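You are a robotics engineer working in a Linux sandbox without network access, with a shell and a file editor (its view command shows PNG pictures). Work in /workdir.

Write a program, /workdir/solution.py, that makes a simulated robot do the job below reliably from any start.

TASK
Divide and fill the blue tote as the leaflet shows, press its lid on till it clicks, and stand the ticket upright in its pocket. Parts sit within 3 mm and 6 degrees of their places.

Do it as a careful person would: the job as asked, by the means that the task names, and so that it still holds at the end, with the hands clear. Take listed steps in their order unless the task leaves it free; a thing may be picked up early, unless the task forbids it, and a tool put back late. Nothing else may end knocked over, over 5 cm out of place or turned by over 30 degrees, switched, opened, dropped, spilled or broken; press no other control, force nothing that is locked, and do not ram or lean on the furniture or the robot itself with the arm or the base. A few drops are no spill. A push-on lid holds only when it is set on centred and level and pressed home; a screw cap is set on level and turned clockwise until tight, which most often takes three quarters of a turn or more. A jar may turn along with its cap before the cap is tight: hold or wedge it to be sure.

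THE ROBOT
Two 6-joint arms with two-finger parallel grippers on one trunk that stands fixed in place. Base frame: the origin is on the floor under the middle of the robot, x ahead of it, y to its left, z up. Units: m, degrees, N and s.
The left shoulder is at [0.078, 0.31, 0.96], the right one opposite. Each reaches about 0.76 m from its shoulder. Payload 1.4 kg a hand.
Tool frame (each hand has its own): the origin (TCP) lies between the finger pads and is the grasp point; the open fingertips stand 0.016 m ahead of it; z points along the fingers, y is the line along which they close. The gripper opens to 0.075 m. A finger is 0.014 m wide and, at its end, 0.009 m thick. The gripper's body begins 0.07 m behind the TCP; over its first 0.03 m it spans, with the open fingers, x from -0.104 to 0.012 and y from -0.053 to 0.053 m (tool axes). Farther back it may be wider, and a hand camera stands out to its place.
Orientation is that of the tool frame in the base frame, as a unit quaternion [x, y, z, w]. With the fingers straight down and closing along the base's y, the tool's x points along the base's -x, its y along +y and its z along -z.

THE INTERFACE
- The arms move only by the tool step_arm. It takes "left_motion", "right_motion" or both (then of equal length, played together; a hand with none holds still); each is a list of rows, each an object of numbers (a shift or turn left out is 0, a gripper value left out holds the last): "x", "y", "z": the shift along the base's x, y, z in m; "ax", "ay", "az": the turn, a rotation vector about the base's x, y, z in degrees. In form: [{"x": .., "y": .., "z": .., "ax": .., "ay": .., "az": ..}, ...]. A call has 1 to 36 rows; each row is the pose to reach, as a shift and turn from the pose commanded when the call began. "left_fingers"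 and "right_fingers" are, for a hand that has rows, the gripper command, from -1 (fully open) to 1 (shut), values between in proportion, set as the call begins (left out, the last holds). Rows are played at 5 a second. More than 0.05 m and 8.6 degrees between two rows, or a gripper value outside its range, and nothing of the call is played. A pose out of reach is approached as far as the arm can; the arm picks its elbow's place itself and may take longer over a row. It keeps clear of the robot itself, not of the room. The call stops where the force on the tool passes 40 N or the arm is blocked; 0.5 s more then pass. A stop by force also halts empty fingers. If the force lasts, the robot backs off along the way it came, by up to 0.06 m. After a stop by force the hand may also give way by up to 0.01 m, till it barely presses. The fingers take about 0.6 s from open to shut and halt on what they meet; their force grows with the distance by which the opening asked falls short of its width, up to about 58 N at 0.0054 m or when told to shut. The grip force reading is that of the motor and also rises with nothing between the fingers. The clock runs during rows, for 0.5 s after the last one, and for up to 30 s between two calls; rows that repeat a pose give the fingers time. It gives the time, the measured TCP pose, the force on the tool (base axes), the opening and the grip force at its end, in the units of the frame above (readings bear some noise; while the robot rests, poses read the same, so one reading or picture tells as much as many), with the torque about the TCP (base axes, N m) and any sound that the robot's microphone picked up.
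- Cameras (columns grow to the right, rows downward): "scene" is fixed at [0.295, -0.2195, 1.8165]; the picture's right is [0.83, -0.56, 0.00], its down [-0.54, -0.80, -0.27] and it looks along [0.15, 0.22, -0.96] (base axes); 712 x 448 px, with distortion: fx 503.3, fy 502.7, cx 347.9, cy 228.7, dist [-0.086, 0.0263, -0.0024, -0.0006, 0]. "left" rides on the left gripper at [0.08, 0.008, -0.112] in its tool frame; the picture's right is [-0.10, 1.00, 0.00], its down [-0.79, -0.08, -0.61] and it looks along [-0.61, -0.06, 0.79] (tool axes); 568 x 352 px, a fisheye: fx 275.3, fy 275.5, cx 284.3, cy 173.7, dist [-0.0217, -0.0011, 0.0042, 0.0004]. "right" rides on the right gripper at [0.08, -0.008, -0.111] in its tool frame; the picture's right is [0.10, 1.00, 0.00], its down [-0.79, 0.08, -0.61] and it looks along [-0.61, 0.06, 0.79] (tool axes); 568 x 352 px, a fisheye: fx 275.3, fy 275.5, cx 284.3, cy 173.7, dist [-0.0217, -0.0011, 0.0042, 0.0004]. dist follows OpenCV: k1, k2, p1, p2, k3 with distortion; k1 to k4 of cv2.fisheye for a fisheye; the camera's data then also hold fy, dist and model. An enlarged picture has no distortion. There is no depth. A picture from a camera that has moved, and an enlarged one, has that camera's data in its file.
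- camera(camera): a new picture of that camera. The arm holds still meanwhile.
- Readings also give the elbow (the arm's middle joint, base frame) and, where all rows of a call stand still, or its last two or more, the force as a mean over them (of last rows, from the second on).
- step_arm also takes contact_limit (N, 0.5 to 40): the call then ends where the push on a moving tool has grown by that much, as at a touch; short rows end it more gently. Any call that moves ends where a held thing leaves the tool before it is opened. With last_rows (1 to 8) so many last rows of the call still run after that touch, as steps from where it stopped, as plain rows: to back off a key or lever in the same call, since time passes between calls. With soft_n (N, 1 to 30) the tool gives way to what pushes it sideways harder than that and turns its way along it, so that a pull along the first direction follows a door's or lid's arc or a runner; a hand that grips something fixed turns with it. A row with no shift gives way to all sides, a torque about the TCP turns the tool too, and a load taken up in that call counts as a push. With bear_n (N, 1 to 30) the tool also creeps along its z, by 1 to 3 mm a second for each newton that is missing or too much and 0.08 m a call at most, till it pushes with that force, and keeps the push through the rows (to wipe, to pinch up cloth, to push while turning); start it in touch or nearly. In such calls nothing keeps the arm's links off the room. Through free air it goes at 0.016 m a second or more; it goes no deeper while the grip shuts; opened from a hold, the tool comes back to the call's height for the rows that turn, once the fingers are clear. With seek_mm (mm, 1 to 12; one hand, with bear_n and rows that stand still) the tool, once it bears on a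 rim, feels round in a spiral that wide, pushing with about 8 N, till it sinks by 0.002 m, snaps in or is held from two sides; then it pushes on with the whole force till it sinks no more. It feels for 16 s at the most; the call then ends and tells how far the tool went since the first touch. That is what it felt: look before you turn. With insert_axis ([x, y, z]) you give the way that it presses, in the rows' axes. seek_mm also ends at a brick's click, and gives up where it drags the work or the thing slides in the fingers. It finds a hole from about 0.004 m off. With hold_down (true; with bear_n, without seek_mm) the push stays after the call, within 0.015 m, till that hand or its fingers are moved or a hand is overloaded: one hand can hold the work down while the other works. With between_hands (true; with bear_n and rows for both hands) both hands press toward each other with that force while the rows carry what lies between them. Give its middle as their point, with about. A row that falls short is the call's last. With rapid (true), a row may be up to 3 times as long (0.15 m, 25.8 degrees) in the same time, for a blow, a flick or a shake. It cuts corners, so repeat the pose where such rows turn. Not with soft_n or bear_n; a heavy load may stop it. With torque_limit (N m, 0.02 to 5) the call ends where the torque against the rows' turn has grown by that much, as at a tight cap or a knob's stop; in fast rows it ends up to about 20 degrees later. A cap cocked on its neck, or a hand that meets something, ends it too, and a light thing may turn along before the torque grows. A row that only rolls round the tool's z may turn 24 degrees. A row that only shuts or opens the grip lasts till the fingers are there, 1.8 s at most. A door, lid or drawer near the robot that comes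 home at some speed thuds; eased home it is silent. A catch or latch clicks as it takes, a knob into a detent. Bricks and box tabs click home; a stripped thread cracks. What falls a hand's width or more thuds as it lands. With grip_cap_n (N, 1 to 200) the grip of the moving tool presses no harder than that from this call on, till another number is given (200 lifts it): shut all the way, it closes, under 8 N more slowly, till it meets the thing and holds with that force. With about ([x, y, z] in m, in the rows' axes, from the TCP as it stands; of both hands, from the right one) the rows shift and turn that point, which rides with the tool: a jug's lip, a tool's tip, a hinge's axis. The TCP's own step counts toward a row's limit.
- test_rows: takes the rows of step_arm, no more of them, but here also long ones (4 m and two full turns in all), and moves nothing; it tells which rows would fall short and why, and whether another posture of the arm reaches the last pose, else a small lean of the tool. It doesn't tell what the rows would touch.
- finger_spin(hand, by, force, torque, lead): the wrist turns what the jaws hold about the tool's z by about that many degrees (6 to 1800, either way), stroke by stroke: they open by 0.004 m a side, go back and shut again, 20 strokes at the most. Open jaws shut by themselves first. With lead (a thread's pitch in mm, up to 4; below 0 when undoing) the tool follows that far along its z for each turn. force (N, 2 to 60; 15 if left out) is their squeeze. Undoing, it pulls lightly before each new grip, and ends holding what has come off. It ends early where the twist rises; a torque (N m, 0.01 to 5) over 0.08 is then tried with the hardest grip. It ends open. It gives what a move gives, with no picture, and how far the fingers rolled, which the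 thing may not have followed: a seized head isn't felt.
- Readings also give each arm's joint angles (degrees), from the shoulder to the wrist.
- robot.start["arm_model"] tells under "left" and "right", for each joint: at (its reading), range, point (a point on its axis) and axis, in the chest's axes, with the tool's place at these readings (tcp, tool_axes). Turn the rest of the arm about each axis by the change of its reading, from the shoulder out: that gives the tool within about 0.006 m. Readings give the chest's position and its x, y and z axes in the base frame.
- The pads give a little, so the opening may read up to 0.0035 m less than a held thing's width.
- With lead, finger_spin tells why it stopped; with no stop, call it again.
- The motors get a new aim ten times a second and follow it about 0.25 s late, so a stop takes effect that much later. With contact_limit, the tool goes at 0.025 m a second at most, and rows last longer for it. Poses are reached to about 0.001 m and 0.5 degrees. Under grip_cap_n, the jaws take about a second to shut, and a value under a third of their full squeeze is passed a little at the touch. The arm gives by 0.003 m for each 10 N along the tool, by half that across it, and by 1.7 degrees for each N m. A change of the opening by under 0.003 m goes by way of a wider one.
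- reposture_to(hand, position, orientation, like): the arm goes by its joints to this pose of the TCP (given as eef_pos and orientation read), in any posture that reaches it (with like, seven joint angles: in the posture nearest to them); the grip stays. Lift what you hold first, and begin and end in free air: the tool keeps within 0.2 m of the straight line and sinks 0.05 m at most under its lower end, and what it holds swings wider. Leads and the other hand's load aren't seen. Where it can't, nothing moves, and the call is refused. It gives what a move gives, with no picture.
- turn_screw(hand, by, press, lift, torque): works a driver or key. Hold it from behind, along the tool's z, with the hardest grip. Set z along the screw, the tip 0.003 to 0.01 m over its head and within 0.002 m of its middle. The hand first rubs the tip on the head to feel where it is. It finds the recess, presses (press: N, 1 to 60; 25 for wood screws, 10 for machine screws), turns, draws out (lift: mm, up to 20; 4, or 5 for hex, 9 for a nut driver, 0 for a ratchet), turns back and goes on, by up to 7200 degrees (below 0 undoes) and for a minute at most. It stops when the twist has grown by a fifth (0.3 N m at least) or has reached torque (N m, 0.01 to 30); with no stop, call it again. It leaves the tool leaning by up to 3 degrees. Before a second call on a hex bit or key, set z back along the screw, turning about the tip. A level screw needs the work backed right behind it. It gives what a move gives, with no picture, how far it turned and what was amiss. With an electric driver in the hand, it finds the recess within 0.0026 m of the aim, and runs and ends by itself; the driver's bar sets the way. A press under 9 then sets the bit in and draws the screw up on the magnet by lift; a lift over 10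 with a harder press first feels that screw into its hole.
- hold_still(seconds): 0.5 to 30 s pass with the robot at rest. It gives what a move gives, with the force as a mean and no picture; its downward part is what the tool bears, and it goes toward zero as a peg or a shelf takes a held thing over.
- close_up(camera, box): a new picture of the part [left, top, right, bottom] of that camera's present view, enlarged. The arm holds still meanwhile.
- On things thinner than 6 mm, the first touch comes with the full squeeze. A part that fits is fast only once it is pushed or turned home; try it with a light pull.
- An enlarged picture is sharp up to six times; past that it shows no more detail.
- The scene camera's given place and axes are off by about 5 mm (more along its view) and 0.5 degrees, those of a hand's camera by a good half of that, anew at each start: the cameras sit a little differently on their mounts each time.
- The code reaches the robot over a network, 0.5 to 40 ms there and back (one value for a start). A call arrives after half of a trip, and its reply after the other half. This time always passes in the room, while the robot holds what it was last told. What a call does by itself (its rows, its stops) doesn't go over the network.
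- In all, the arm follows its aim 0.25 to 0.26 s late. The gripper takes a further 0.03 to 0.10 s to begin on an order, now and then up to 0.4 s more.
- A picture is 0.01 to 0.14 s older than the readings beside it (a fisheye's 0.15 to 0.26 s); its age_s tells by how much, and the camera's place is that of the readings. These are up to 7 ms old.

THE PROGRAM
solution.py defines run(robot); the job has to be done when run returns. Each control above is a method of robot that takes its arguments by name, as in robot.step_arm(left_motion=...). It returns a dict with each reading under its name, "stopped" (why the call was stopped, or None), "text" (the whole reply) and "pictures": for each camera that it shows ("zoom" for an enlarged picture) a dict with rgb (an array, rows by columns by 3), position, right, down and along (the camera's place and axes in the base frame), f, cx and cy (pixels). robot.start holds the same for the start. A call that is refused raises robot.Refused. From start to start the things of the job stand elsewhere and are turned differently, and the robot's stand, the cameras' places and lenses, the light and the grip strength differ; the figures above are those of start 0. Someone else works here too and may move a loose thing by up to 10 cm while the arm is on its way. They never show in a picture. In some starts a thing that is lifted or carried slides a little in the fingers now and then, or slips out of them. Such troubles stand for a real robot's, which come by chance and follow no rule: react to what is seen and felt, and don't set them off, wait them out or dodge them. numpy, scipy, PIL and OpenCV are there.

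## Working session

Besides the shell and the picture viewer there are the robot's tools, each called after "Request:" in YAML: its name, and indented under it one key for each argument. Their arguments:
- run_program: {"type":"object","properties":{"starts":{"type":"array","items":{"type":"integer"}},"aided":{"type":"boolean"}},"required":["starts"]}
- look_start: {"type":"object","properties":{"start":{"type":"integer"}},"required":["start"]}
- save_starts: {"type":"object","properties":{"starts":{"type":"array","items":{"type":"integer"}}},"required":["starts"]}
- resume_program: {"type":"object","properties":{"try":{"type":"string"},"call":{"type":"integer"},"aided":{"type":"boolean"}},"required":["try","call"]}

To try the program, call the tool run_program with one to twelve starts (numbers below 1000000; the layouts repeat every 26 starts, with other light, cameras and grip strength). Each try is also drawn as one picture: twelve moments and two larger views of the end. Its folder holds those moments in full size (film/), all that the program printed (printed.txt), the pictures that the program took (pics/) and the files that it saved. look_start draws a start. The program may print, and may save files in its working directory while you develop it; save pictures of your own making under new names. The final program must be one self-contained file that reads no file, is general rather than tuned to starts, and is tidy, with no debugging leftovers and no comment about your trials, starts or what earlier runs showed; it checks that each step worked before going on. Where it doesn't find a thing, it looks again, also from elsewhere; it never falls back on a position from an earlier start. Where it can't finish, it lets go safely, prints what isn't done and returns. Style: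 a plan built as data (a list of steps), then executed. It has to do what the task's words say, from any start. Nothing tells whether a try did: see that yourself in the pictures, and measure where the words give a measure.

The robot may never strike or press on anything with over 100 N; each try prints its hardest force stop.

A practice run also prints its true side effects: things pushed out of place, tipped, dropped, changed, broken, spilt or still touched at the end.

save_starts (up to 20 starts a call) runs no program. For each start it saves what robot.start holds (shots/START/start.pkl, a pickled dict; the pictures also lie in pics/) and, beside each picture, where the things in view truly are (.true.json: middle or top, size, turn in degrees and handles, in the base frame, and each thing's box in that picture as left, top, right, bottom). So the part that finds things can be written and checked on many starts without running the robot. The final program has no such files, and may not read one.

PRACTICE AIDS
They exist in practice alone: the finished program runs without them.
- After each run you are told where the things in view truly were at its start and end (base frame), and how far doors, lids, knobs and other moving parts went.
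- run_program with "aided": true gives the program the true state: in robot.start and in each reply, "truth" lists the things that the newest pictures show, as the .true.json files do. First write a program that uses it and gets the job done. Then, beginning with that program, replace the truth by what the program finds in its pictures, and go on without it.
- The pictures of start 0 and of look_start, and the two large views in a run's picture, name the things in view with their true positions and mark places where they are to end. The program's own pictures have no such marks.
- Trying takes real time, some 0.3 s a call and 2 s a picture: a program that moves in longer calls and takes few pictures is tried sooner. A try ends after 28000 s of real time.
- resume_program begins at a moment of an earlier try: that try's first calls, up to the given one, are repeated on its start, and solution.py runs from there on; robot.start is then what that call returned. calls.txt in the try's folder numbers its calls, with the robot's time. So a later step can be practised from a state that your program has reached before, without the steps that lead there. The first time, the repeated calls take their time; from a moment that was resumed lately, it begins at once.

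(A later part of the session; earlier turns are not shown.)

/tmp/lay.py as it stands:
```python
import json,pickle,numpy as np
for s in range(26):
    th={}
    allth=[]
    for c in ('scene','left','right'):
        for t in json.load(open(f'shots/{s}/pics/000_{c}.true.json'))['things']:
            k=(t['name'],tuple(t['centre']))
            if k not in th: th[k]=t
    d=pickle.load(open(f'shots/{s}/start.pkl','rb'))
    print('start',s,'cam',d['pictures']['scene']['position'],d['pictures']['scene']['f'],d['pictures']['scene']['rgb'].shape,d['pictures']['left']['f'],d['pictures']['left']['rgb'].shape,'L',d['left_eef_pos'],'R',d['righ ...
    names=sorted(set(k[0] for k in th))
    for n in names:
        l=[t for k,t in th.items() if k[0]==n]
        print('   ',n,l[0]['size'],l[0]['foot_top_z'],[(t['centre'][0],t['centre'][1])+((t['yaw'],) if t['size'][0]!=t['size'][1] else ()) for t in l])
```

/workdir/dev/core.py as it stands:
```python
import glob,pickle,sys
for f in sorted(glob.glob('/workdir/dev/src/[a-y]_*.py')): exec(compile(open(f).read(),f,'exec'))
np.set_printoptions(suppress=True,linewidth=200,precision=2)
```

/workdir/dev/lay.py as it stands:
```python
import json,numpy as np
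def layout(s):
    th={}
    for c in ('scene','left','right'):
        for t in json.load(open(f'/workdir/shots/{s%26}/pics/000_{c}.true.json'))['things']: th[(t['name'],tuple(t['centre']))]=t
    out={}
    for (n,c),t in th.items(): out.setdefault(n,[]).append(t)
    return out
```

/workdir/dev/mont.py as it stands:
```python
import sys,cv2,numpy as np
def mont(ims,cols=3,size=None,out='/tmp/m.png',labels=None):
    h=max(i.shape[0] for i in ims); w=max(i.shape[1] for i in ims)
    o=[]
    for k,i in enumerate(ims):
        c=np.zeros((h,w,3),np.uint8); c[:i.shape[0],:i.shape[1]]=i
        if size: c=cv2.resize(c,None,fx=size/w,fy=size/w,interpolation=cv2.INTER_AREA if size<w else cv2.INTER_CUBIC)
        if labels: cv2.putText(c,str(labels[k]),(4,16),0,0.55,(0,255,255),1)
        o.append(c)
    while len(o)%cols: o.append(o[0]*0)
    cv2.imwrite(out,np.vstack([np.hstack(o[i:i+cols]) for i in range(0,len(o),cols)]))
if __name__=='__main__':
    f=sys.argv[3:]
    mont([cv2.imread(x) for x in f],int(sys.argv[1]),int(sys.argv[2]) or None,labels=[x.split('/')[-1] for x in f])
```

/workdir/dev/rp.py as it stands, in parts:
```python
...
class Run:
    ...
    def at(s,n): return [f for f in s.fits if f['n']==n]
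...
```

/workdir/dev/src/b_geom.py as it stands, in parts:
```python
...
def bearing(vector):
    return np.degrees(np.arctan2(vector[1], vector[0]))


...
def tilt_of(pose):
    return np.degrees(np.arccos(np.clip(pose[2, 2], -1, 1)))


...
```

```bash
cd /workdir/dev; sed -n '/TAKE chrome/,$p' ../runs/029_start74/notes.txt | grep -v miss | cut -c1-150 | head -190
```

```text
#216 TAKE chrome ferrule left 28 3.8
#218 hover chrome ferrule [-3.3  0.1 -3.8 -0.3 -0.1  0.2]
#220 hover chrome ferrule [-0.9  0.4  0.9 -0.1  0.   0.2]
#221 down [-2.  -0.2 -1.8 -0.1 -0.6  0. ]
#222 width 28.6
#226 hover tote [-3.8  0.9 -3.   0.2 -0.5 -0. ]
#228 hover tote [-0.2  1.5 -1.   0.1  0.1 -0.1]
#230 hover tote [ 4.5 -1.9  2.4 -0.1 -0.2  0.3]
#232 hover tote [-0.4 -1.   1.3 -0.2 -0.  -0.1]
#234 hover tote [ 1.  -0.7  0.1 -0.4 -0.   0. ]
#236 hover tote [ 0.7  0.5  0.8 -0.  -0.1 -0.1]
#237 lower 28 [ 0.6  0.7 27.4  0.2  0.  -0.1] [0.4, 0.7, -0.1]
#238 lower -1.5 [ 0.5  0.1  0.9  0.1 -0.1 -0.1] [0.1, 0.9, 2.7]
#241 PLACED chrome ferrule (True, True) [-0.3 -5.6  4. ] [-0.2  0.3  0.   0.  -0.   0. ]
#241 TAKE chrome ferrule right 40 5.2
#244 hover chrome ferrule [-2.1  3.2 -0.3  0.1  0.3 -0. ]
#246 hover chrome ferrule [-1.3 -0.4  1.9 -0.2  0.2  0.1]
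#248 hover chrome ferrule [ 1.9 -0.4  0.1 -0.   0.7 -0. ]
#249 down [ 1.1 -0.5  1.1  0.   0.1 -0.1]
#250 width 28.5
#253 hover tote [-8.2  1.  -6.6  0.1  1.3  0.1]
#255 hover tote [-1.  -0.9 -0.3  0.3 -0.  -0. ]
#257 hover tote [-0.9 -2.5  0.3 -0.1  0.1 -0.4]
#259 hover tote [ 0.7  0.6  1.5 -0.1  1.5  0.1]
#260 lower 28 [-1.7  1.  14.8 -0.   0.8  0.1] [4.2, 5.1, -0.7]
#261 lower -1.5 [ 1.3  0.5  0.6 -0.1 -0.2  0.1] [-0.6, 0.3, -0.2]
#264 PLACED chrome ferrule (True, True) [-44.1  -6.5   4. ] [-1.   1.1  0.  -0.1 -0.1 -0. ]
#264 TAKE chrome ferrule right 46 5.1
#267 hover chrome ferrule [-3.7  5.2 -4.4 -0.1 -0.5 -0.4]
#269 hover chrome ferrule [-1.8 -0.9 -1.1  0.2  0.1 -0. ]
#270 down [ 0.6  0.2  0.3  0.1  0.3 -0.1]
#271 width 28.1
#274 hover tote [-2.8  3.5 -9.5  1.   1.9  0.4]
#276 hover tote [-2.3 -0.5 -6.7  0.3  0.7 -0. ]
#278 hover tote [-0.7 -0.  -0.8  0.5  0.3  0.1]
#279 lower 28 [ 2.   0.1 36.8 -0.2 -0.6 -0.2] [0.2, 0.0, 1.2]
#282 hover tote [-2.6  0.6 -8.9  0.6  0.5 -0.3]
#284 hover tote [ 2.5  0.8 10.7 -0.1 -1.1  0. ]
#286 hover tote [ 2.8 -1.   5.3 -0.1 -0.8  0.2]
#288 hover tote [ 0.4  0.1  1.4 -0.1 -0.2 -0. ]
#289 lower 28 [ 0.3  1.4 29.6 -0.1 -0.1  0.1] [0.2, 0.5, 1.3]
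#290 lower -1.5 [ 0.3  1.5 -1.1 -0.1 -0.1  0.1] [-0.4, -0.1, 0.2]
#293 PLACED chrome ferrule (True, True) [42.  -8.2  3.9] [-2.7  1.  -0.1  0.1 -0.1 -0. ]
#293 trouble the chrome ferrule stands 2.9 mm off its place
#293 TAKE chrome ferrule left 22 6.5
#297 hover tote [-2.3  5.7 -8.3 -1.5 -1.   0.9]
#299 hover tote [-0.   1.4 -1.1 -0.3 -0.2  0.4]
#300 down [-0.5  1.5  0.4 -0.3 -0.2  0.3]
#301 width 28.7
#305 hover tote [ -3.9   1.  -11.1  -0.6   1.   -0.2]
#307 hover tote [ 0.4  0.2  3.9 -0.6  0.   0.1]
#308 lower 28 [ 0.2 -0.8 29.4 -0.7  0.   0.1] [0.0, 0.0, 0.4]
#309 lower -1.5 [-0.1 -1.8 -1.5 -0.6  0.1 -0. ] [0.5, -0.3, 0.2]
#312 PLACED chrome ferrule (True, True) [43.1 -7.8  4. ] [-1.9 -1.2 -0.   0.  -0.   0. ]
#312 TAKE black tube left 22 3.4
#315 hover black tube [-0.1  3.2 -1.7 -0.1 -0.5  0.1]
#317 hover black tube [-2.   2.  -1.3 -0.  -0.3 -0.3]
#319 hover black tube [-2.1  0.5 -1.3 -0.  -0.3 -0. ]
#320 down [ 0.9 -0.4  0.4 -0.1 -0.2  0.1]
#321 width 23.2
#324 hover tote [-1.8 -0.1 -4.3  0.8  0.5 -0. ]
#326 hover tote [-0.3 -0.5  1.5  0.5  0.4  0.1]
#327 lower 28 [ 0.2  0.6 28.   0.3  0.3  0.1] [0.5, 1.4, 2.4]
#328 lower -1.5 [ 0.  -0.8 -1.7  0.2  0.3  0.1] [1.1, 0.1, 1.4]
#331 PLACED black tube (True, True) [ -1.4 -38.    4.1] [-2.3 -0.8  0.1  0.  -0.   0. ]
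#331 trouble the black tube stands 2.5 mm off its place
#331 TAKE black tube right 34 4.5
#335 hover tote [ 6.8  1.8  5.9 -0.1  0.4 -0.3]
#337 hover tote [-11.4  -1.5  -8.1  -0.1  -1.3  -0.2]
#339 hover tote [-2.3 -1.7 -1.9 -0.  -0.2  0.1]
#340 down [-3.  -0.8 -1.6 -0.1 -0.4  0. ]
#341 width 23.7
#344 hover tote [ -8.6   2.1 -27.2  -0.4   2.5   0. ]
#346 hover tote [ -3.1  -2.9 -10.4  -0.1   1.1  -0.4]
#348 hover tote [-5.  -0.4 -9.9  0.   1.6  0.3]
#350 hover tote [-1.4 -0.4 -5.7 -0.3  0.7 -0.1]
#352 hover tote [-0.5  0.4  1.6 -0.3  0.2  0.1]
#353 lower 28 [ 1.6  0.6 34.  -0.1 -0.5  0. ] [3.4, 3.1, 0.3]
#356 hover tote [-1.3 -0.8 -5.4 -0.1  0.7  0.1]
#358 hover tote [-0.8  0.8  1.  -0.2  0.2 -0. ]
#360 hover tote [ 0.7  0.6  6.8  0.3 -0.2 -0.1]
#361 lower 28 [ 2.3  0.7 34.8  0.4 -0.9 -0.2] [2.2, 2.5, 0.6]
#364 hover tote [-1.5 -0.2 -7.5  0.   0.6  0. ]
#366 hover tote [ 1.2 -0.3  2.6 -0.1 -0.2 -0. ]
#368 hover tote [ 0.6 -0.3  1.8 -0.4 -0.4  0.1]
#369 lower 28 [ 1.7  0.1 39.7 -0.2 -0.8 -0.1] [2.7, 0.9, 0.4]
#372 hover tote [-1.9  1.  -4.1  0.4  0.7 -0.1]
#374 hover tote [ 0.6 -0.   0.6 -0.2 -0.4 -0.2]
#375 lower 28 [ 3.6  0.5 41.5 -0.1 -1.2 -0.1] [2.3, 2.9, -0.3]
#378 hover tote [-0.3  1.5 -0.6  0.3  0.1  0.5]
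#380 hover tote [ 2.2 -0.8  8.7  0.  -0.4 -0.1]
#382 hover tote [ 0.3  0.4 -1.7  0.  -0.5 -0.2]
#383 lower 28 [ 2.3  0.5 37.1  0.1 -1.1 -0.2] [1.4, 0.6, -0.6]
#384 trouble the black tube doesn't go into its cell
#387 hover tote [-2.1 -0.1 -5.   0.3  0.1  0.2]
#389 hover tote [ 1.7  0.9  7.1 -0.2 -0.4 -0.2]
#391 hover tote [ 0.7 -1.8  0.1 -0.4 -0.4 -0.4]
#393 hover tote [ 0.1  0.7  2.1  0.4 -0.3  0.2]
#394 lower 28 [ 2.9 -0.3 38.7  0.3 -1.1 -0. ] [1.6, 1.6, 0.4]
#397 hover tote [-1.9  0.8 -9.6  0.   1.   0. ]
#399 hover tote [ 0.8 -1.   0.3 -0.2 -0.3 -0.2]
#401 hover tote [-0.8 -0.  -1.1 -0.  -0.1  0.3]
#402 lower 28 [ 5.7  1.4 45.7  0.1 -1.5  0.2] [1.2, 1.0, 0.5]
#405 hover tote [ 1.5  1.2  0.   0.1 -0.1  0.1]
#407 hover tote [ 0.4 -1.1  0.2 -0.2 -0.2  0.1]
#409 hover tote [ 2.8 -0.1  6.9  0.2 -0.5  0.2]
#411 hover tote [-1.1 -0.1 -2.   0.1 -0.  -0.2]
#413 hover tote [ 0.6  0.1  0.9 -0.3 -0.4  0.1]
#414 lower 28 [ 3.   1.6 39.1 -0.1 -1.1 -0. ] [1.5, 1.5, 0.2]
#417 hover tote [-0.2 -0.5 -2.6 -0.1  0.2  0.1]
#419 hover tote [ 1.7  0.5  6.1  0.2 -0.4 -0.1]
#421 hover tote [ 1.6  0.2  5.2  0.1 -0.6 -0.1]
#423 hover tote [-0.3 -0.6 -1.7  0.  -0.2  0.2]
#424 lower 28 [ 3.2  0.8 39.  -0.1 -1.2  0. ] [0.5, 0.6, 1.3]
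#427 hover tote [ -3.3   0.6 -11.3   0.1   0.9   0.1]
#429 hover tote [ 1.5  0.2  2.9 -0.2 -0.2 -0.3]
#431 hover tote [-0.8  0.7 -0.8  0.3 -0.2  0. ]
#433 hover tote [ 0.4 -0.3  4.8  0.  -0.4 -0.2]
#434 lower 28 [ 3.   0.8 36.7  0.1 -1.3 -0.1] [1.9, 1.8, 0.9]
#435 trouble the black tube doesn't go into its cell
#438 hover tote [-1.3  0.4 -6.6  0.1  0.4  0.1]
#440 hover tote [-1.4  0.4 -1.2 -0.1  0.  -0.2]
#442 hover tote [ 3.3  0.5  9.   0.1 -0.7  0.3]
#444 hover tote [ 0.  -1.3  1.6 -0.4 -0.1 -0.1]
#446 hover tote [ 1.1 -0.1  1.1 -0.2 -0.3  0.2]
#448 hover tote [-0.   1.8  2.   0.2 -0.1  0.3]
#450 hover tote [-0.5  0.1 -1.3 -0.1 -0.1 -0.2]
#451 lower 28 [ 3.4  0.5 37.8  0.1 -1.1 -0.2] [1.3, 0.2, 0.3]
#454 hover tote [ -2.5  -0.5 -11.6   0.1   1.4  -0.1]
#456 hover tote [ 1.4  0.4  2.6 -0.2 -0.5 -0.1]
#458 hover tote [-0.2  1.2  3.3  0.4 -0.5  0.2]
#460 hover tote [ 3.9 -1.5  9.2  0.2 -1.  -0.2]
#462 hover tote [ 1.2  1.6  7.2  0.1 -0.6  0.2]
#464 hover tote [ 1.2 -0.2  3.7 -0.2 -0.5 -0. ]
#466 hover tote [ 0.5  1.3  3.4  0.2  0.2 -0. ]
#468 hover tote [-0.6 -0.4 -3.7 -0.1  0.3  0.2]
#469 lower 28 [ 3.2  0.9 37.4  0.  -0.6 -0. ] [0.8, 1.6, 1.1]
#472 hover tote [ -2.3  -0.5 -10.9   0.1   1.4  -0. ]
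#474 hover tote [ 0.7  0.9  2.5 -0.4  0.1 -0.2]
#476 hover tote [-2.9  0.1 -3.1  0.1  0.4 -0.2]
#478 hover tote [ 0.1  0.7  0.5  0.1 -0.   0.1]
#479 lower 28 [ 3.2  0.9 35.9  0.2 -0.9  0.1] [3.7, 2.4, 0.0]
#482 hover tote [-0.9 -1.7 -3.7 -0.2  0.5  0.1]
#484 hover tote [ 1.9 -0.6  5.9 -0.  -0.2 -0.1]
#486 hover tote [-0.6 -0.3 -4.  -0.3 -0.2  0.1]
#487 lower 28 [ 1.8  0.6 38.  -0.  -0.9 -0.1] [2.9, 2.7, -0.7]
#490 hover tote [ 0.4 -0.1 -0.5  0.   0.1  0.1]
#492 hover tote [ 1.2  0.5  2.6  0.2 -0.2 -0. ]
#494 hover tote [-1.4  0.3 -2.3 -0.2  0.   0.2]
#496 hover tote [ 1.4  0.3  4.  -0.2 -0.4 -0. ]
#498 hover tote [ 0.5 -0.5  2.2  0.2 -0.3  0.1]
#499 lower 28 [ 4.7  0.9 38.9  0.2 -1.4 -0. ] [1.3, 1.2, 1.0]
#500 trouble the black tube doesn't go into its cell
#503 hover tote [-1.   0.7 -6.3  0.5  0.6 -0. ]
#505 hover tote [ 2.   0.7  6.   0.  -0.3 -0.2]
#507 hover tote [-1.8 -0.3 -2.  -0.   0.  -0. ]
#509 hover tote [ 3.1  0.1  5.4  0.  -0.8 -0.2]
#511 hover tote [ 1.4  1.   7.   0.5 -0.4 -0. ]
#513 hover tote [-1.4 -0.6 -2.9 -0.3 -0.   0.3]
#515 hover tote [-0.9 -0.2 -2.8 -0.2 -0.1  0.1]
#516 lower 28 [ 5.2  0.6 40.   0.  -1.4 -0.1] [0.7, 1.3, 0.5]
#519 hover tote [ -3.   -0.3 -13.6  -0.    1.5   0.2]
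#521 hover tote [ 0.9 -0.   1.2 -0.2 -0.   0. ]
#522 lower 28 [ 1.5 -0.1 33.2 -0.2 -0.5  0. ] [3.0, 3.8, -1.7]
#523 lower -1.5 [ 4.   1.  17.6 -0.1 -1.6  0.1] [1.0, 1.1, 0.5]
#526 PLACED black tube (True, True) [ -0.4 -39.    4.1] [ 0.9  0.6  0.1 -0.  -0.  -0. ]
#526 TAKE black tube left 28 4.2
#530 hover black tube [ 4.8 -0.2  0.7  0.1  1.   0.5]
#532 hover black tube [-4.2  0.9 -3.6  0.2 -0.3  0.1]
#534 hover black tube [ 3.7 -0.6  3.4 -0.1  0.3 -0.3]
#535 down [-3.1 -1.5 -2.6 -0.1 -0.2 -0.2]
#536 width 23.099999999999998
#540 hover tote [-2.3  2.1 -0.2  0.3  0.5 -0. ]
#542 hover tote [ 0.8 -0.4  0.1 -0.3  0.2  0.1]
#543 lower 28 [ 0.3 -0.8 27.9 -0.4  0.2  0.1] [-0.3, 0.7, 1.7]
#544 lower -1.5 [ 0.9 -0.8 -1.2 -0.4  0.1  0.1] [-0.8, 0.5, 2.1]
#547 PLACED black tube (True, True) [-43.2 -42.    4.1] [-2.  -0.3  0.1  0.  -0.1  0. ]
#547 TAKE black tube right 40 4.3
#551 hover black tube [-17.2   1.1 -13.4  -0.2  -2.5  -0.1]
#553 hover black tube [-3.6 -0.8 -3.9  0.2 -0.3 -0.2]
#554 down [-3.4  0.2 -1.4  0.3 -0.3  0. ]
#555 width 23.400000000000002
#558 hover tote [ -4.1  -0.  -12.8   0.1   3.1   0.1]
#560 hover tote [-0.2  0.4  0.8 -0.1 -0.3 -0.1]
#561 lower 28 [ 0.5  0.7 34.7  0.  -0.5 -0.2] [-0.4, -0.3, 0.9]
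#564 hover tote [-0.9  0.3 -0.9  0.2 -0.1 -0.4]
#566 hover tote [ 2.6 -0.3  9.2  0.3 -1.   0.3]
#568 hover tote [-0.1  0.1  0.2 -0.3  0.3 -0.2]
#569 lower 28 [-0.5  1.6 28.  -0.2 -0.1  0. ] [-0.1, -0.4, 1.0]
#570 lower -1.5 [ 0.5  0.6 -0.4 -0.2 -0.3 -0.1] [0.4, 0.6, 0.9]
```

```bash
cd /workdir/dev; cat > d1.py <<'E'
from rp import *
for name in sys.argv[1:]:
    R=Run(name); ks=sorted(R.calls)
    for i,n in enumerate(ks):
        c=R.calls[n]
        if c['stopped'] and 'force' not in c['stopped'][:20]:
            print(name)
            for m in ks[i-2:i+3]:
                d=R.calls[m]; print('  ',m,d['time'],d['stopped'],d.get('heard'),'L',np.round(d['left_eef_pos'],3).tolist(),d['left_width'],d['left_grip_force'],'R',np.round(d['right_eef_pos'],3).tolist(),d['right_width'],d['right_grip_force'])
            print(c['text'][:300])
E
python3 d1.py 027_start29 029_start52 029_start61 029_start75 029_start55 027_start26 027_start36 027_start48 028_start36; ls ../runs/029_start52 ../runs/029_start52/film
```

```text
027_start29
   132 270.2 None None L [0.263, 0.379, 1.003] 0.0093 0.1 R [0.555, -0.296, 0.805] 0.0578 0.1
   133 271.5 None None L [0.263, 0.379, 1.003] 0.0093 0.0 R [0.554, -0.295, 0.804] 0.0341 50.7
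   134 274.5 stopped in row 9 (right hand): the held thing left the tool; the commanded pose is now the measured one None L [0.263, 0.379, 1.003] 0.0093 0.0 R [0.552, -0.295, 0.886] 0.0 38.6
   135 275.7 None None L [0.263, 0.379, 1.003] 0.0093 0.1 R [0.552, -0.295, 0.886] 0.0 38.6
   136 278.8 None None L [0.263, 0.379, 1.003] 0.0093 0.0 R [0.517, -0.294, 0.903] 0.0 38.4
time: 274.5
left_eef_pos: [0.263, 0.3793, 1.0026]
left_orientation: [0.024, 0.999, -0.027, -0.025]
left_ft_force: [0.1, -1.1, -0.4]
left_ft_torque: [0.02, 0.04, -0.01]
left_width: 0.0093
left_grip_force: 0.0
left_joint angles: [-18.5, 0.5, 0.0, 99.6, 83.6, 88.0, -21.3]
left_elbow: [0.0812, 0.3058, 1
029_start52
   228 445.6 None None L [0.395, 0.131, 0.798] 0.0579 0.0 R [0.292, -0.372, 1.007] 0.0428 0.1
   229 447.0 None None L [0.395, 0.131, 0.798] 0.034 57.4 R [0.292, -0.372, 1.007] 0.0428 0.2
   230 450.0 stopped in row 9 (left hand): the held thing left the tool; the commanded pose is now the measured one thud L [0.395, 0.132, 0.883] 0.0 43.9 R [0.292, -0.372, 1.007] 0.0428 0.1
   231 451.9 None None L [0.395, 0.132, 0.883] 0.0 44.4 R [0.292, -0.372, 1.007] 0.0428 0.1
   232 455.8 None None L [0.382, 0.141, 0.902] 0.0 43.7 R [0.292, -0.372, 1.007] 0.0428 0.0
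time: 450.0
left_eef_pos: [0.395, 0.1323, 0.883]
left_orientation: [0.244, 0.953, -0.048, 0.176]
left_ft_force: [0.2, 0.4, 0.5]
left_ft_torque: [0.0, 0.01, 0.01]
left_width: 0.0
left_grip_force: 43.9
left_joint angles: [26.3, 16.6, 0.0, 108.2, 34.3, 88.9, -2.2]
left_elbow: [0.1449, 0.2571, 1.2133]
r
029_start61
   302 591.5 None None L [0.43, -0.092, 0.804] 0.0289 49.6 R [0.267, -0.379, 1.006] 0.0434 0.0
   303 593.8 None None L [0.429, -0.09, 0.876] 0.0289 49.6 R [0.267, -0.379, 1.006] 0.0434 0.1
   304 595.7 stopped in row 7 (left hand): the held thing left the tool; the commanded pose is now the measured one None L [0.466, 0.013, 0.917] 0.0 38.3 R [0.267, -0.379, 1.006] 0.0434 0.0
   305 596.8 None None L [0.465, 0.012, 0.918] 0.0 39.2 R [0.267, -0.379, 1.006] 0.0434 0.1
   306 599.4 None None L [0.429, 0.036, 0.904] 0.0 39.0 R [0.267, -0.379, 1.006] 0.0434 0.1
time: 595.7
left_eef_pos: [0.4656, 0.0126, 0.9173]
left_orientation: [0.219, 0.962, -0.04, 0.155]
left_ft_force: [-3.5, 1.7, 0.0]
left_ft_torque: [0.07, -0.05, 0.05]
left_width: 0.0
left_grip_force: 38.3
left_joint angles: [35.3, 46.6, 0.0, 53.0, 62.1, 92.6, 9.3]
left_elbow: [0.2306, 0.1766, 1.1424]
029_start75
   116 238.0 None None L [0.504, 0.165, 0.853] 0.0014 53.3 R [0.279, -0.378, 1.004] 0.0 36.1
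   118 241.1 None None L [0.506, 0.164, 0.848] 0.0014 54.1 R [0.279, -0.378, 1.004] 0.0 36.7
   120 243.1 stopped in row 7 (left hand): the held thing left the tool; the commanded pose is now the measured one None L [0.507, 0.166, 0.876] 0.0 41.6 R [0.279, -0.379, 1.004] 0.0 36.2
   121 244.2 None None L [0.507, 0.166, 0.876] 0.0 42.2 R [0.279, -0.379, 1.004] 0.0 36.0
   122 248.8 None None L [0.483, 0.175, 0.898] 0.0 41.9 R [0.279, -0.379, 1.004] 0.0 36.3
time: 243.1
left_eef_pos: [0.5069, 0.1663, 0.8755]
left_orientation: [-0.464, 0.852, 0.104, 0.219]
left_ft_force: [-2.4, 1.5, -0.7]
left_ft_torque: [0.02, -0.02, 0.02]
left_width: 0.0
left_grip_force: 41.6
left_joint angles: [21.1, 41.1, 0.0, 72.7, 58.1, 117.0, 76.3]
left_elbow: [0.2406, 0.2313, 1.1
../runs/029_start52:
calls.txt
film
film.png
log.pkl
notes.txt
pics
printed.txt
solution.py

../runs/029_start52/film:
00_0s.png
01_27s.png
02_56s.png
03_115s.png
04_152s.png
05_191s.png
06_239s.png
07_302s.png
08_374s.png
09_546s.png
10_700s.png
11_872s.pngTraceback (most recent call last):
  File "/workdir/dev/d1.py", line 3, in <module>
    R=Run(name); ks=sorted(R.calls)
  File "/workdir/dev/rp.py", line 9, in __init__
    first=min(s.calls); zs=[n for n in range(first-3,max(max(s.calls),s.fits[-1]['view']['n'])+9) if n not in s.calls and (n>first or any(f['view']['n']==n for f in s.fits))]; s.files=dict(zip(zs,sorted(glob.glob(s.dir+'/pics/*zoom.png'),key=lambda p:int(p.split('/')[-1].split('_')[0]))))
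                                                                      ~~~~~~^^^^
IndexError: list index out of range
```

```bash
cd /workdir/dev; grep -n -A8 DROP ../runs/029_start61/notes.txt | cut -c1-200 | head -30; python3 -c "
from rp import *
R=Run('029_start61'); ns=[n for n in R.files if 305<n<318]; print(ns); mont([cv2.imread(R.files[n]) for n in ns[:4]]+[cv2.imread(sorted(glob.glob(R.dir+'/film/*'))[-1]),cv2.imread(R.dir+'/pics/000_scene.png')],3,600,labels=ns[:4]+['film','scene'])"
```

```text
230:#305 DROP chrome ferrule [486.1  16.1 860. ] [-131.   126.2  115.1]
231-#306 miss [ 0.1 -0.  -0.6  0.5 -0.6 -0.3] [-0.   1.7  0.3 -2.  -0.  -0. ]
232-#308 miss [-0.4  1.   0.6 -0.8 -1.3 -0.7] [ 0.  -0.2  3.7 -3.5  0.   0. ]
233-#311 miss [-0.5  0.3 -0.4  0.5 -1.1 -0.7] [ 0.  -0.2  3.8 -3.6  0.   0. ]
234-#314 miss [ 0.3  0.6 -1.1  0.8 -0.1  0.1] [ 0.   0.3  0.3 -0.6  0.   0. ]
235-#317 miss [ 0.3 -0.4  0.5 -0.  -0.2  0.1] [-0.   0.8 -0.6 -0.2 -0.  -0. ]
236-#321 miss [-0.2 -0.4  1.2 -1.2 -0.   0.1] [ 0.  -0.2  1.3 -1.2  0.   0. ]
237-#324 miss [ 0.3 -0.9  2.2 -0.9  0.3  0.3] [-0.   1.5 -2.   0.5 -0.  -0. ]
238-#326 FOUND chrome ferrule [ 711.6 -348.9  755. ] [ 225.4 -365.1   15. ] 90 [(0.75, 168)]
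[307, 309, 312, 315, 316]
```

View /tmp/m.png

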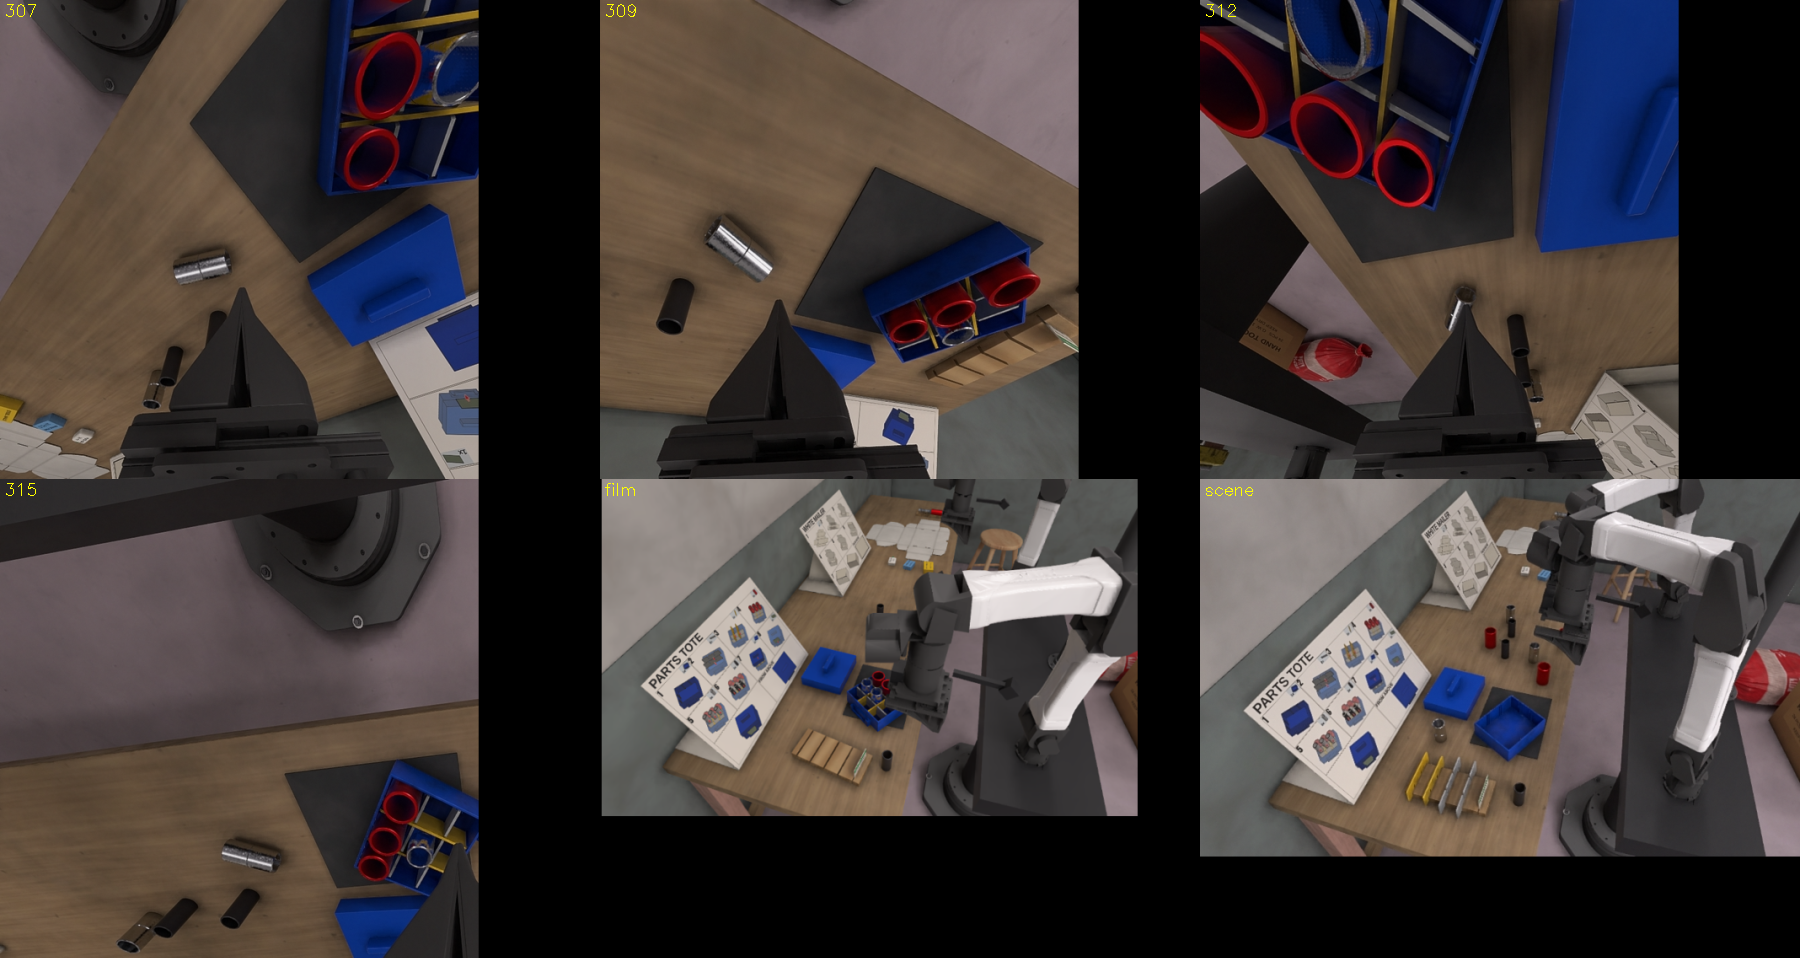

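```bash
cd /workdir/dev; cat dv.py | head -60; python3 -c "
from rp import *
R=Run('029_start61')
for n in (307,309,315):
    print(n,[ (np.round(np.array(t['centre'])*1e3).tolist(),t.get('yaw'),t.get('tilt')) for t in R.at(n)[0]['view']['truth'] if 'chrome' in t['name']])
    for f in R.at(n): print('  ',round(tilt_of(f['G'][0][1])),np.round(f['guess'][:3,3]),round(bearing(f['guess'][:,0])),np.round(f['pose'][:3,3]),'%.2f'%f['score'],f['points'])
"
```

```text
from core import *
from mont import mont
from lay import layout
MOUNT={'left':twist([79.9,7.7,-111.5,-28.43,-31.34,91.76]),'right':twist([80.2,-7.9,-111.5,-30.58,-27.72,81.10])}
def q6(r,h): q=r[h+'_joint angles']; return np.array([q[0],q[1],q[3],q[4],q[5],q[6]])
class FakeArm:
    def __init__(s,r,h): s.sign=1 if h=='left' else -1; s.q=q6(r,h); s.width=r[h+'_width']*1e3; s.mount=MOUNT[h]; s.offset=np.zeros(6)
    def eye_at(s,q): return forward(s.sign,q+s.offset)@s.mount
    @property
    def pose(s): return forward(s.sign,s.q+s.offset)
def oldviews(run):
    log=pickle.load(open(f'/workdir/runs/{run}/log.pkl','rb')); V={}
    for i,(n,k,r) in enumerate(log):
        if 'left_eef_pos' in r: last=r
        if n=='close_up' and k['camera']!='scene':
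            a=FakeArm(last,k['camera']); V[i]=View(r['pictures']['zoom'],a,[a]); V[i].raw=r['pictures']['zoom']['rgb']; V[i].truth=r.get('truth')
    names=sorted(int(f.split('/')[-1][:3]) for f in glob.glob(f'/workdir/runs/{run}/pics/*zoom.png'))
    return dict(zip(names,V.values()))
def overlay(v,items,k=1,mask=True,others=()):
    im=np.ascontiguousarray(getattr(v,'raw',v.rgb).astype(np.uint8)[...,::-1])
    if mask: im[cv2.morphologyEx(v.free,cv2.MORPH_GRADIENT,np.ones((2,2),np.uint8))>0]=(255,0,255)
    im=cv2.resize(im,None,fx=k,fy=k,interpolation=cv2.INTER_CUBIC)
    for j,(g,T) in enumerate(items):
        for u in v.contour(g,T,others)[0]: cv2.circle(im,tuple(np.round(((u+.5)*k-.5)*8).astype(int)),6,[(0,255,0),(0,255,255),(0,0,255)][j%3],-1,cv2.LINE_AA,3)
    return im
def one(s): return [(s,np.eye(4))]
def tpose(t):
    T=standing(t['centre'][0]*1e3,t['centre'][1]*1e3,t['foot_top_z'][0]*1e3,t['yaw'])
    return T@shift(y=5.5) if t['name']=='blue tote' else T
def show(T): return np.r_[T[:3,3],untwist(turn('z',-bearing(T[:,0]))@T)[3:5],bearing(T[:,0])]
def ortho(v,T,axis,val,ra,rb,s=8,gamma=0.7,grid=5):
    import v0
    return v0.ortho(dict(rgb=v.raw,f=v.focal,cx=v.centre[0],cy=v.centre[1]),(lambda M:(M.__setitem__((slice(0,3),3),M[:3,3]/1e3),M)[1])(inverse(v.eye)@T),axis,val,ra,rb,s,gamma,grid)
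class RecArm:
    def __init__(s,side,mount): s.side=side; s.sign=1 if side=='left' else -1; s.mount=s.nominal_mount=mount; s.offset=np.zeros(6)
    def eye_at(s,q): return forward(s.sign,q+s.offset)@s.mount
    @property
    def pose(s): return forward(s.sign,s.q+s.offset)
def recviews(run):
    log=pickle.load(open(f'/workdir/runs/{run}/log.pkl','rb')); A={}; V=[]
    for r in log:
        a=A.setdefault(r['side'],RecArm(r['side'],r['mount'])); a.q=r['q']; a.width=r['width']; p=dict(r['pic']); p['rgb']=cv2.imdecode(p['rgb'],1)
        v=View(p,a,[a]); v.raw=p['rgb']; v.tag=r['tag']; v.rec=r; V.append(v)
    return A,V
307 [([440.0, -44.0, 755.0], 153.0, 90), ([543.0, -270.0, 770.0], -170.0, 0), ([434.0, 186.0, 777.0], -122.0, 0)]
   0 [453.  -4. 740.] 0 [452.  -5. 741.] 0.27 166
   0 [466. 143. 740.] 0 [466. 143. 740.] 0.00 0
   0 [450. 190. 740.] 0 [452. 189. 741.] 0.25 53
   0 [430. 164. 740.] 0 [430. 164. 740.] 0.00 0
   0 [444. -29. 740.] 0 [444. -29. 740.] 0.26 166
   90 [442. 191. 740.] 84 [442. 191. 740.] 0.00 7
   90 [496. 191. 740.] 168 [497. 190. 740.] 0.40 41
   90 [484. 161. 740.] 108 [481. 163. 739.] 0.18 27
   90 [445. 170. 740.] 120 [445. 170. 740.] 0.00 2
   90 [460. -31. 740.] 72 [462. -34. 742.] 0.41 168
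   90 [466. 194. 740.] 72 [466. 194. 740.] 0.00 16
   90 [445. 182. 785.] 48 [441. 176. 779.] 0.29 58
   90 [472. 179. 785.] 144 [471. 177. 787.] 0.32 100
   90 [433. 161. 785.] 84 [434. 161. 783.] 0.17 138
   90 [490. 170. 785.] 168 [488. 168. 782.] 0.21 134
   90 [469. 158. 785.] 84 [466. 157. 783.] 0.33 95
   90 [448. 146. 785.] 168 [446. 144. 784.] 0.21 97
309 [([440.0, -44.0, 755.0], 153.0, 90), ([543.0, -270.0, 770.0], -170.0, 0), ([434.0, 186.0, 777.0], -122.0, 0)]
   0 [471. 154. 740.] 0 [471. 154. 740.] 0.00 0
   0 [435. 178. 740.] 0 [435. 178. 740.] 0.00 0
   0 [421. 205. 740.] 0 [419. 205. 740.] 0.44 74
   0 [394. 203. 740.] 0 [394. 203. 740.] 0.00 0
   0 [460. 188. 740.] 0 [458. 191. 745.] 0.38 53
   90 [514. 215. 740.] 144 [514. 215. 740.] 0.00 0
   90 [562. -88. 740.] 168 [563. -88. 742.] 0.41 72
   90 [505. 197. 740.] 60 [505. 197. 740.] 0.00 0
   90 [466. -34. 740.] 84 [468. -34. 740.] 0.23 94
   90 [463. 218. 740.] 24 [463. 218. 740.] 0.00 2
   90 [493. 179. 740.] 144 [492. 180. 741.] 0.30 25
   90 [475. 152. 785.] 48 [475. 151. 785.] 0.37 109
   90 [451. 197. 785.] 36 [453. 196. 782.] 0.38 69
   90 [439. 176. 785.] 60 [440. 175. 785.] 0.42 95
   90 [427. 203. 785.] 108 [425. 203. 783.] 0.41 68
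   90 [460. 179. 785.] 120 [460. 180. 785.] 0.39 81
   90 [409. 218. 785.] 168 [410. 218. 786.] 0.31 55
315 [([440.0, -44.0, 755.0], 153.0, 90), ([543.0, -270.0, 770.0], -170.0, 0), ([434.0, 186.0, 777.0], -122.0, 0)]
   0 [453. 197. 740.] 0 [453. 197. 741.] 0.64 25
   0 [429. 162. 740.] 0 [429. 162. 740.] 0.00 0
   0 [ 566. -253.  740.] 0 [ 565. -254.  741.] 0.67 75
   0 [390. 188. 740.] 0 [390. 188. 740.] 0.00 0
   0 [429. 203. 740.] 0 [430. 203. 741.] 0.38 101
   90 [471. 188. 740.] 12 [471. 188. 740.] 0.00 15
   90 [414. 173. 740.] 120 [414. 173. 740.] 0.00 14
   90 [453. 161. 740.] 108 [453. 161. 740.] 0.00 0
   90 [495. 173. 740.] 120 [495. 173. 740.] 0.00 3
   90 [447. 197. 740.] 96 [447. 197. 740.] 0.00 17
   90 [468. 137. 740.] 144 [468. 137. 740.] 0.00 0
   90 [408. 188. 785.] 12 [404. 190. 782.] 0.26 110
   90 [405. 212. 785.] 96 [405. 211. 784.] 0.26 143
   90 [456. 170. 785.] 12 [461. 172. 790.] 0.41 107
   90 [426. 170. 785.] 108 [426. 170. 785.] 0.34 107
   90 [381. 191. 785.] 168 [381. 192. 785.] 0.24 146
   90 [456. 194. 785.] 132 [455. 193. 787.] 0.34 155
```

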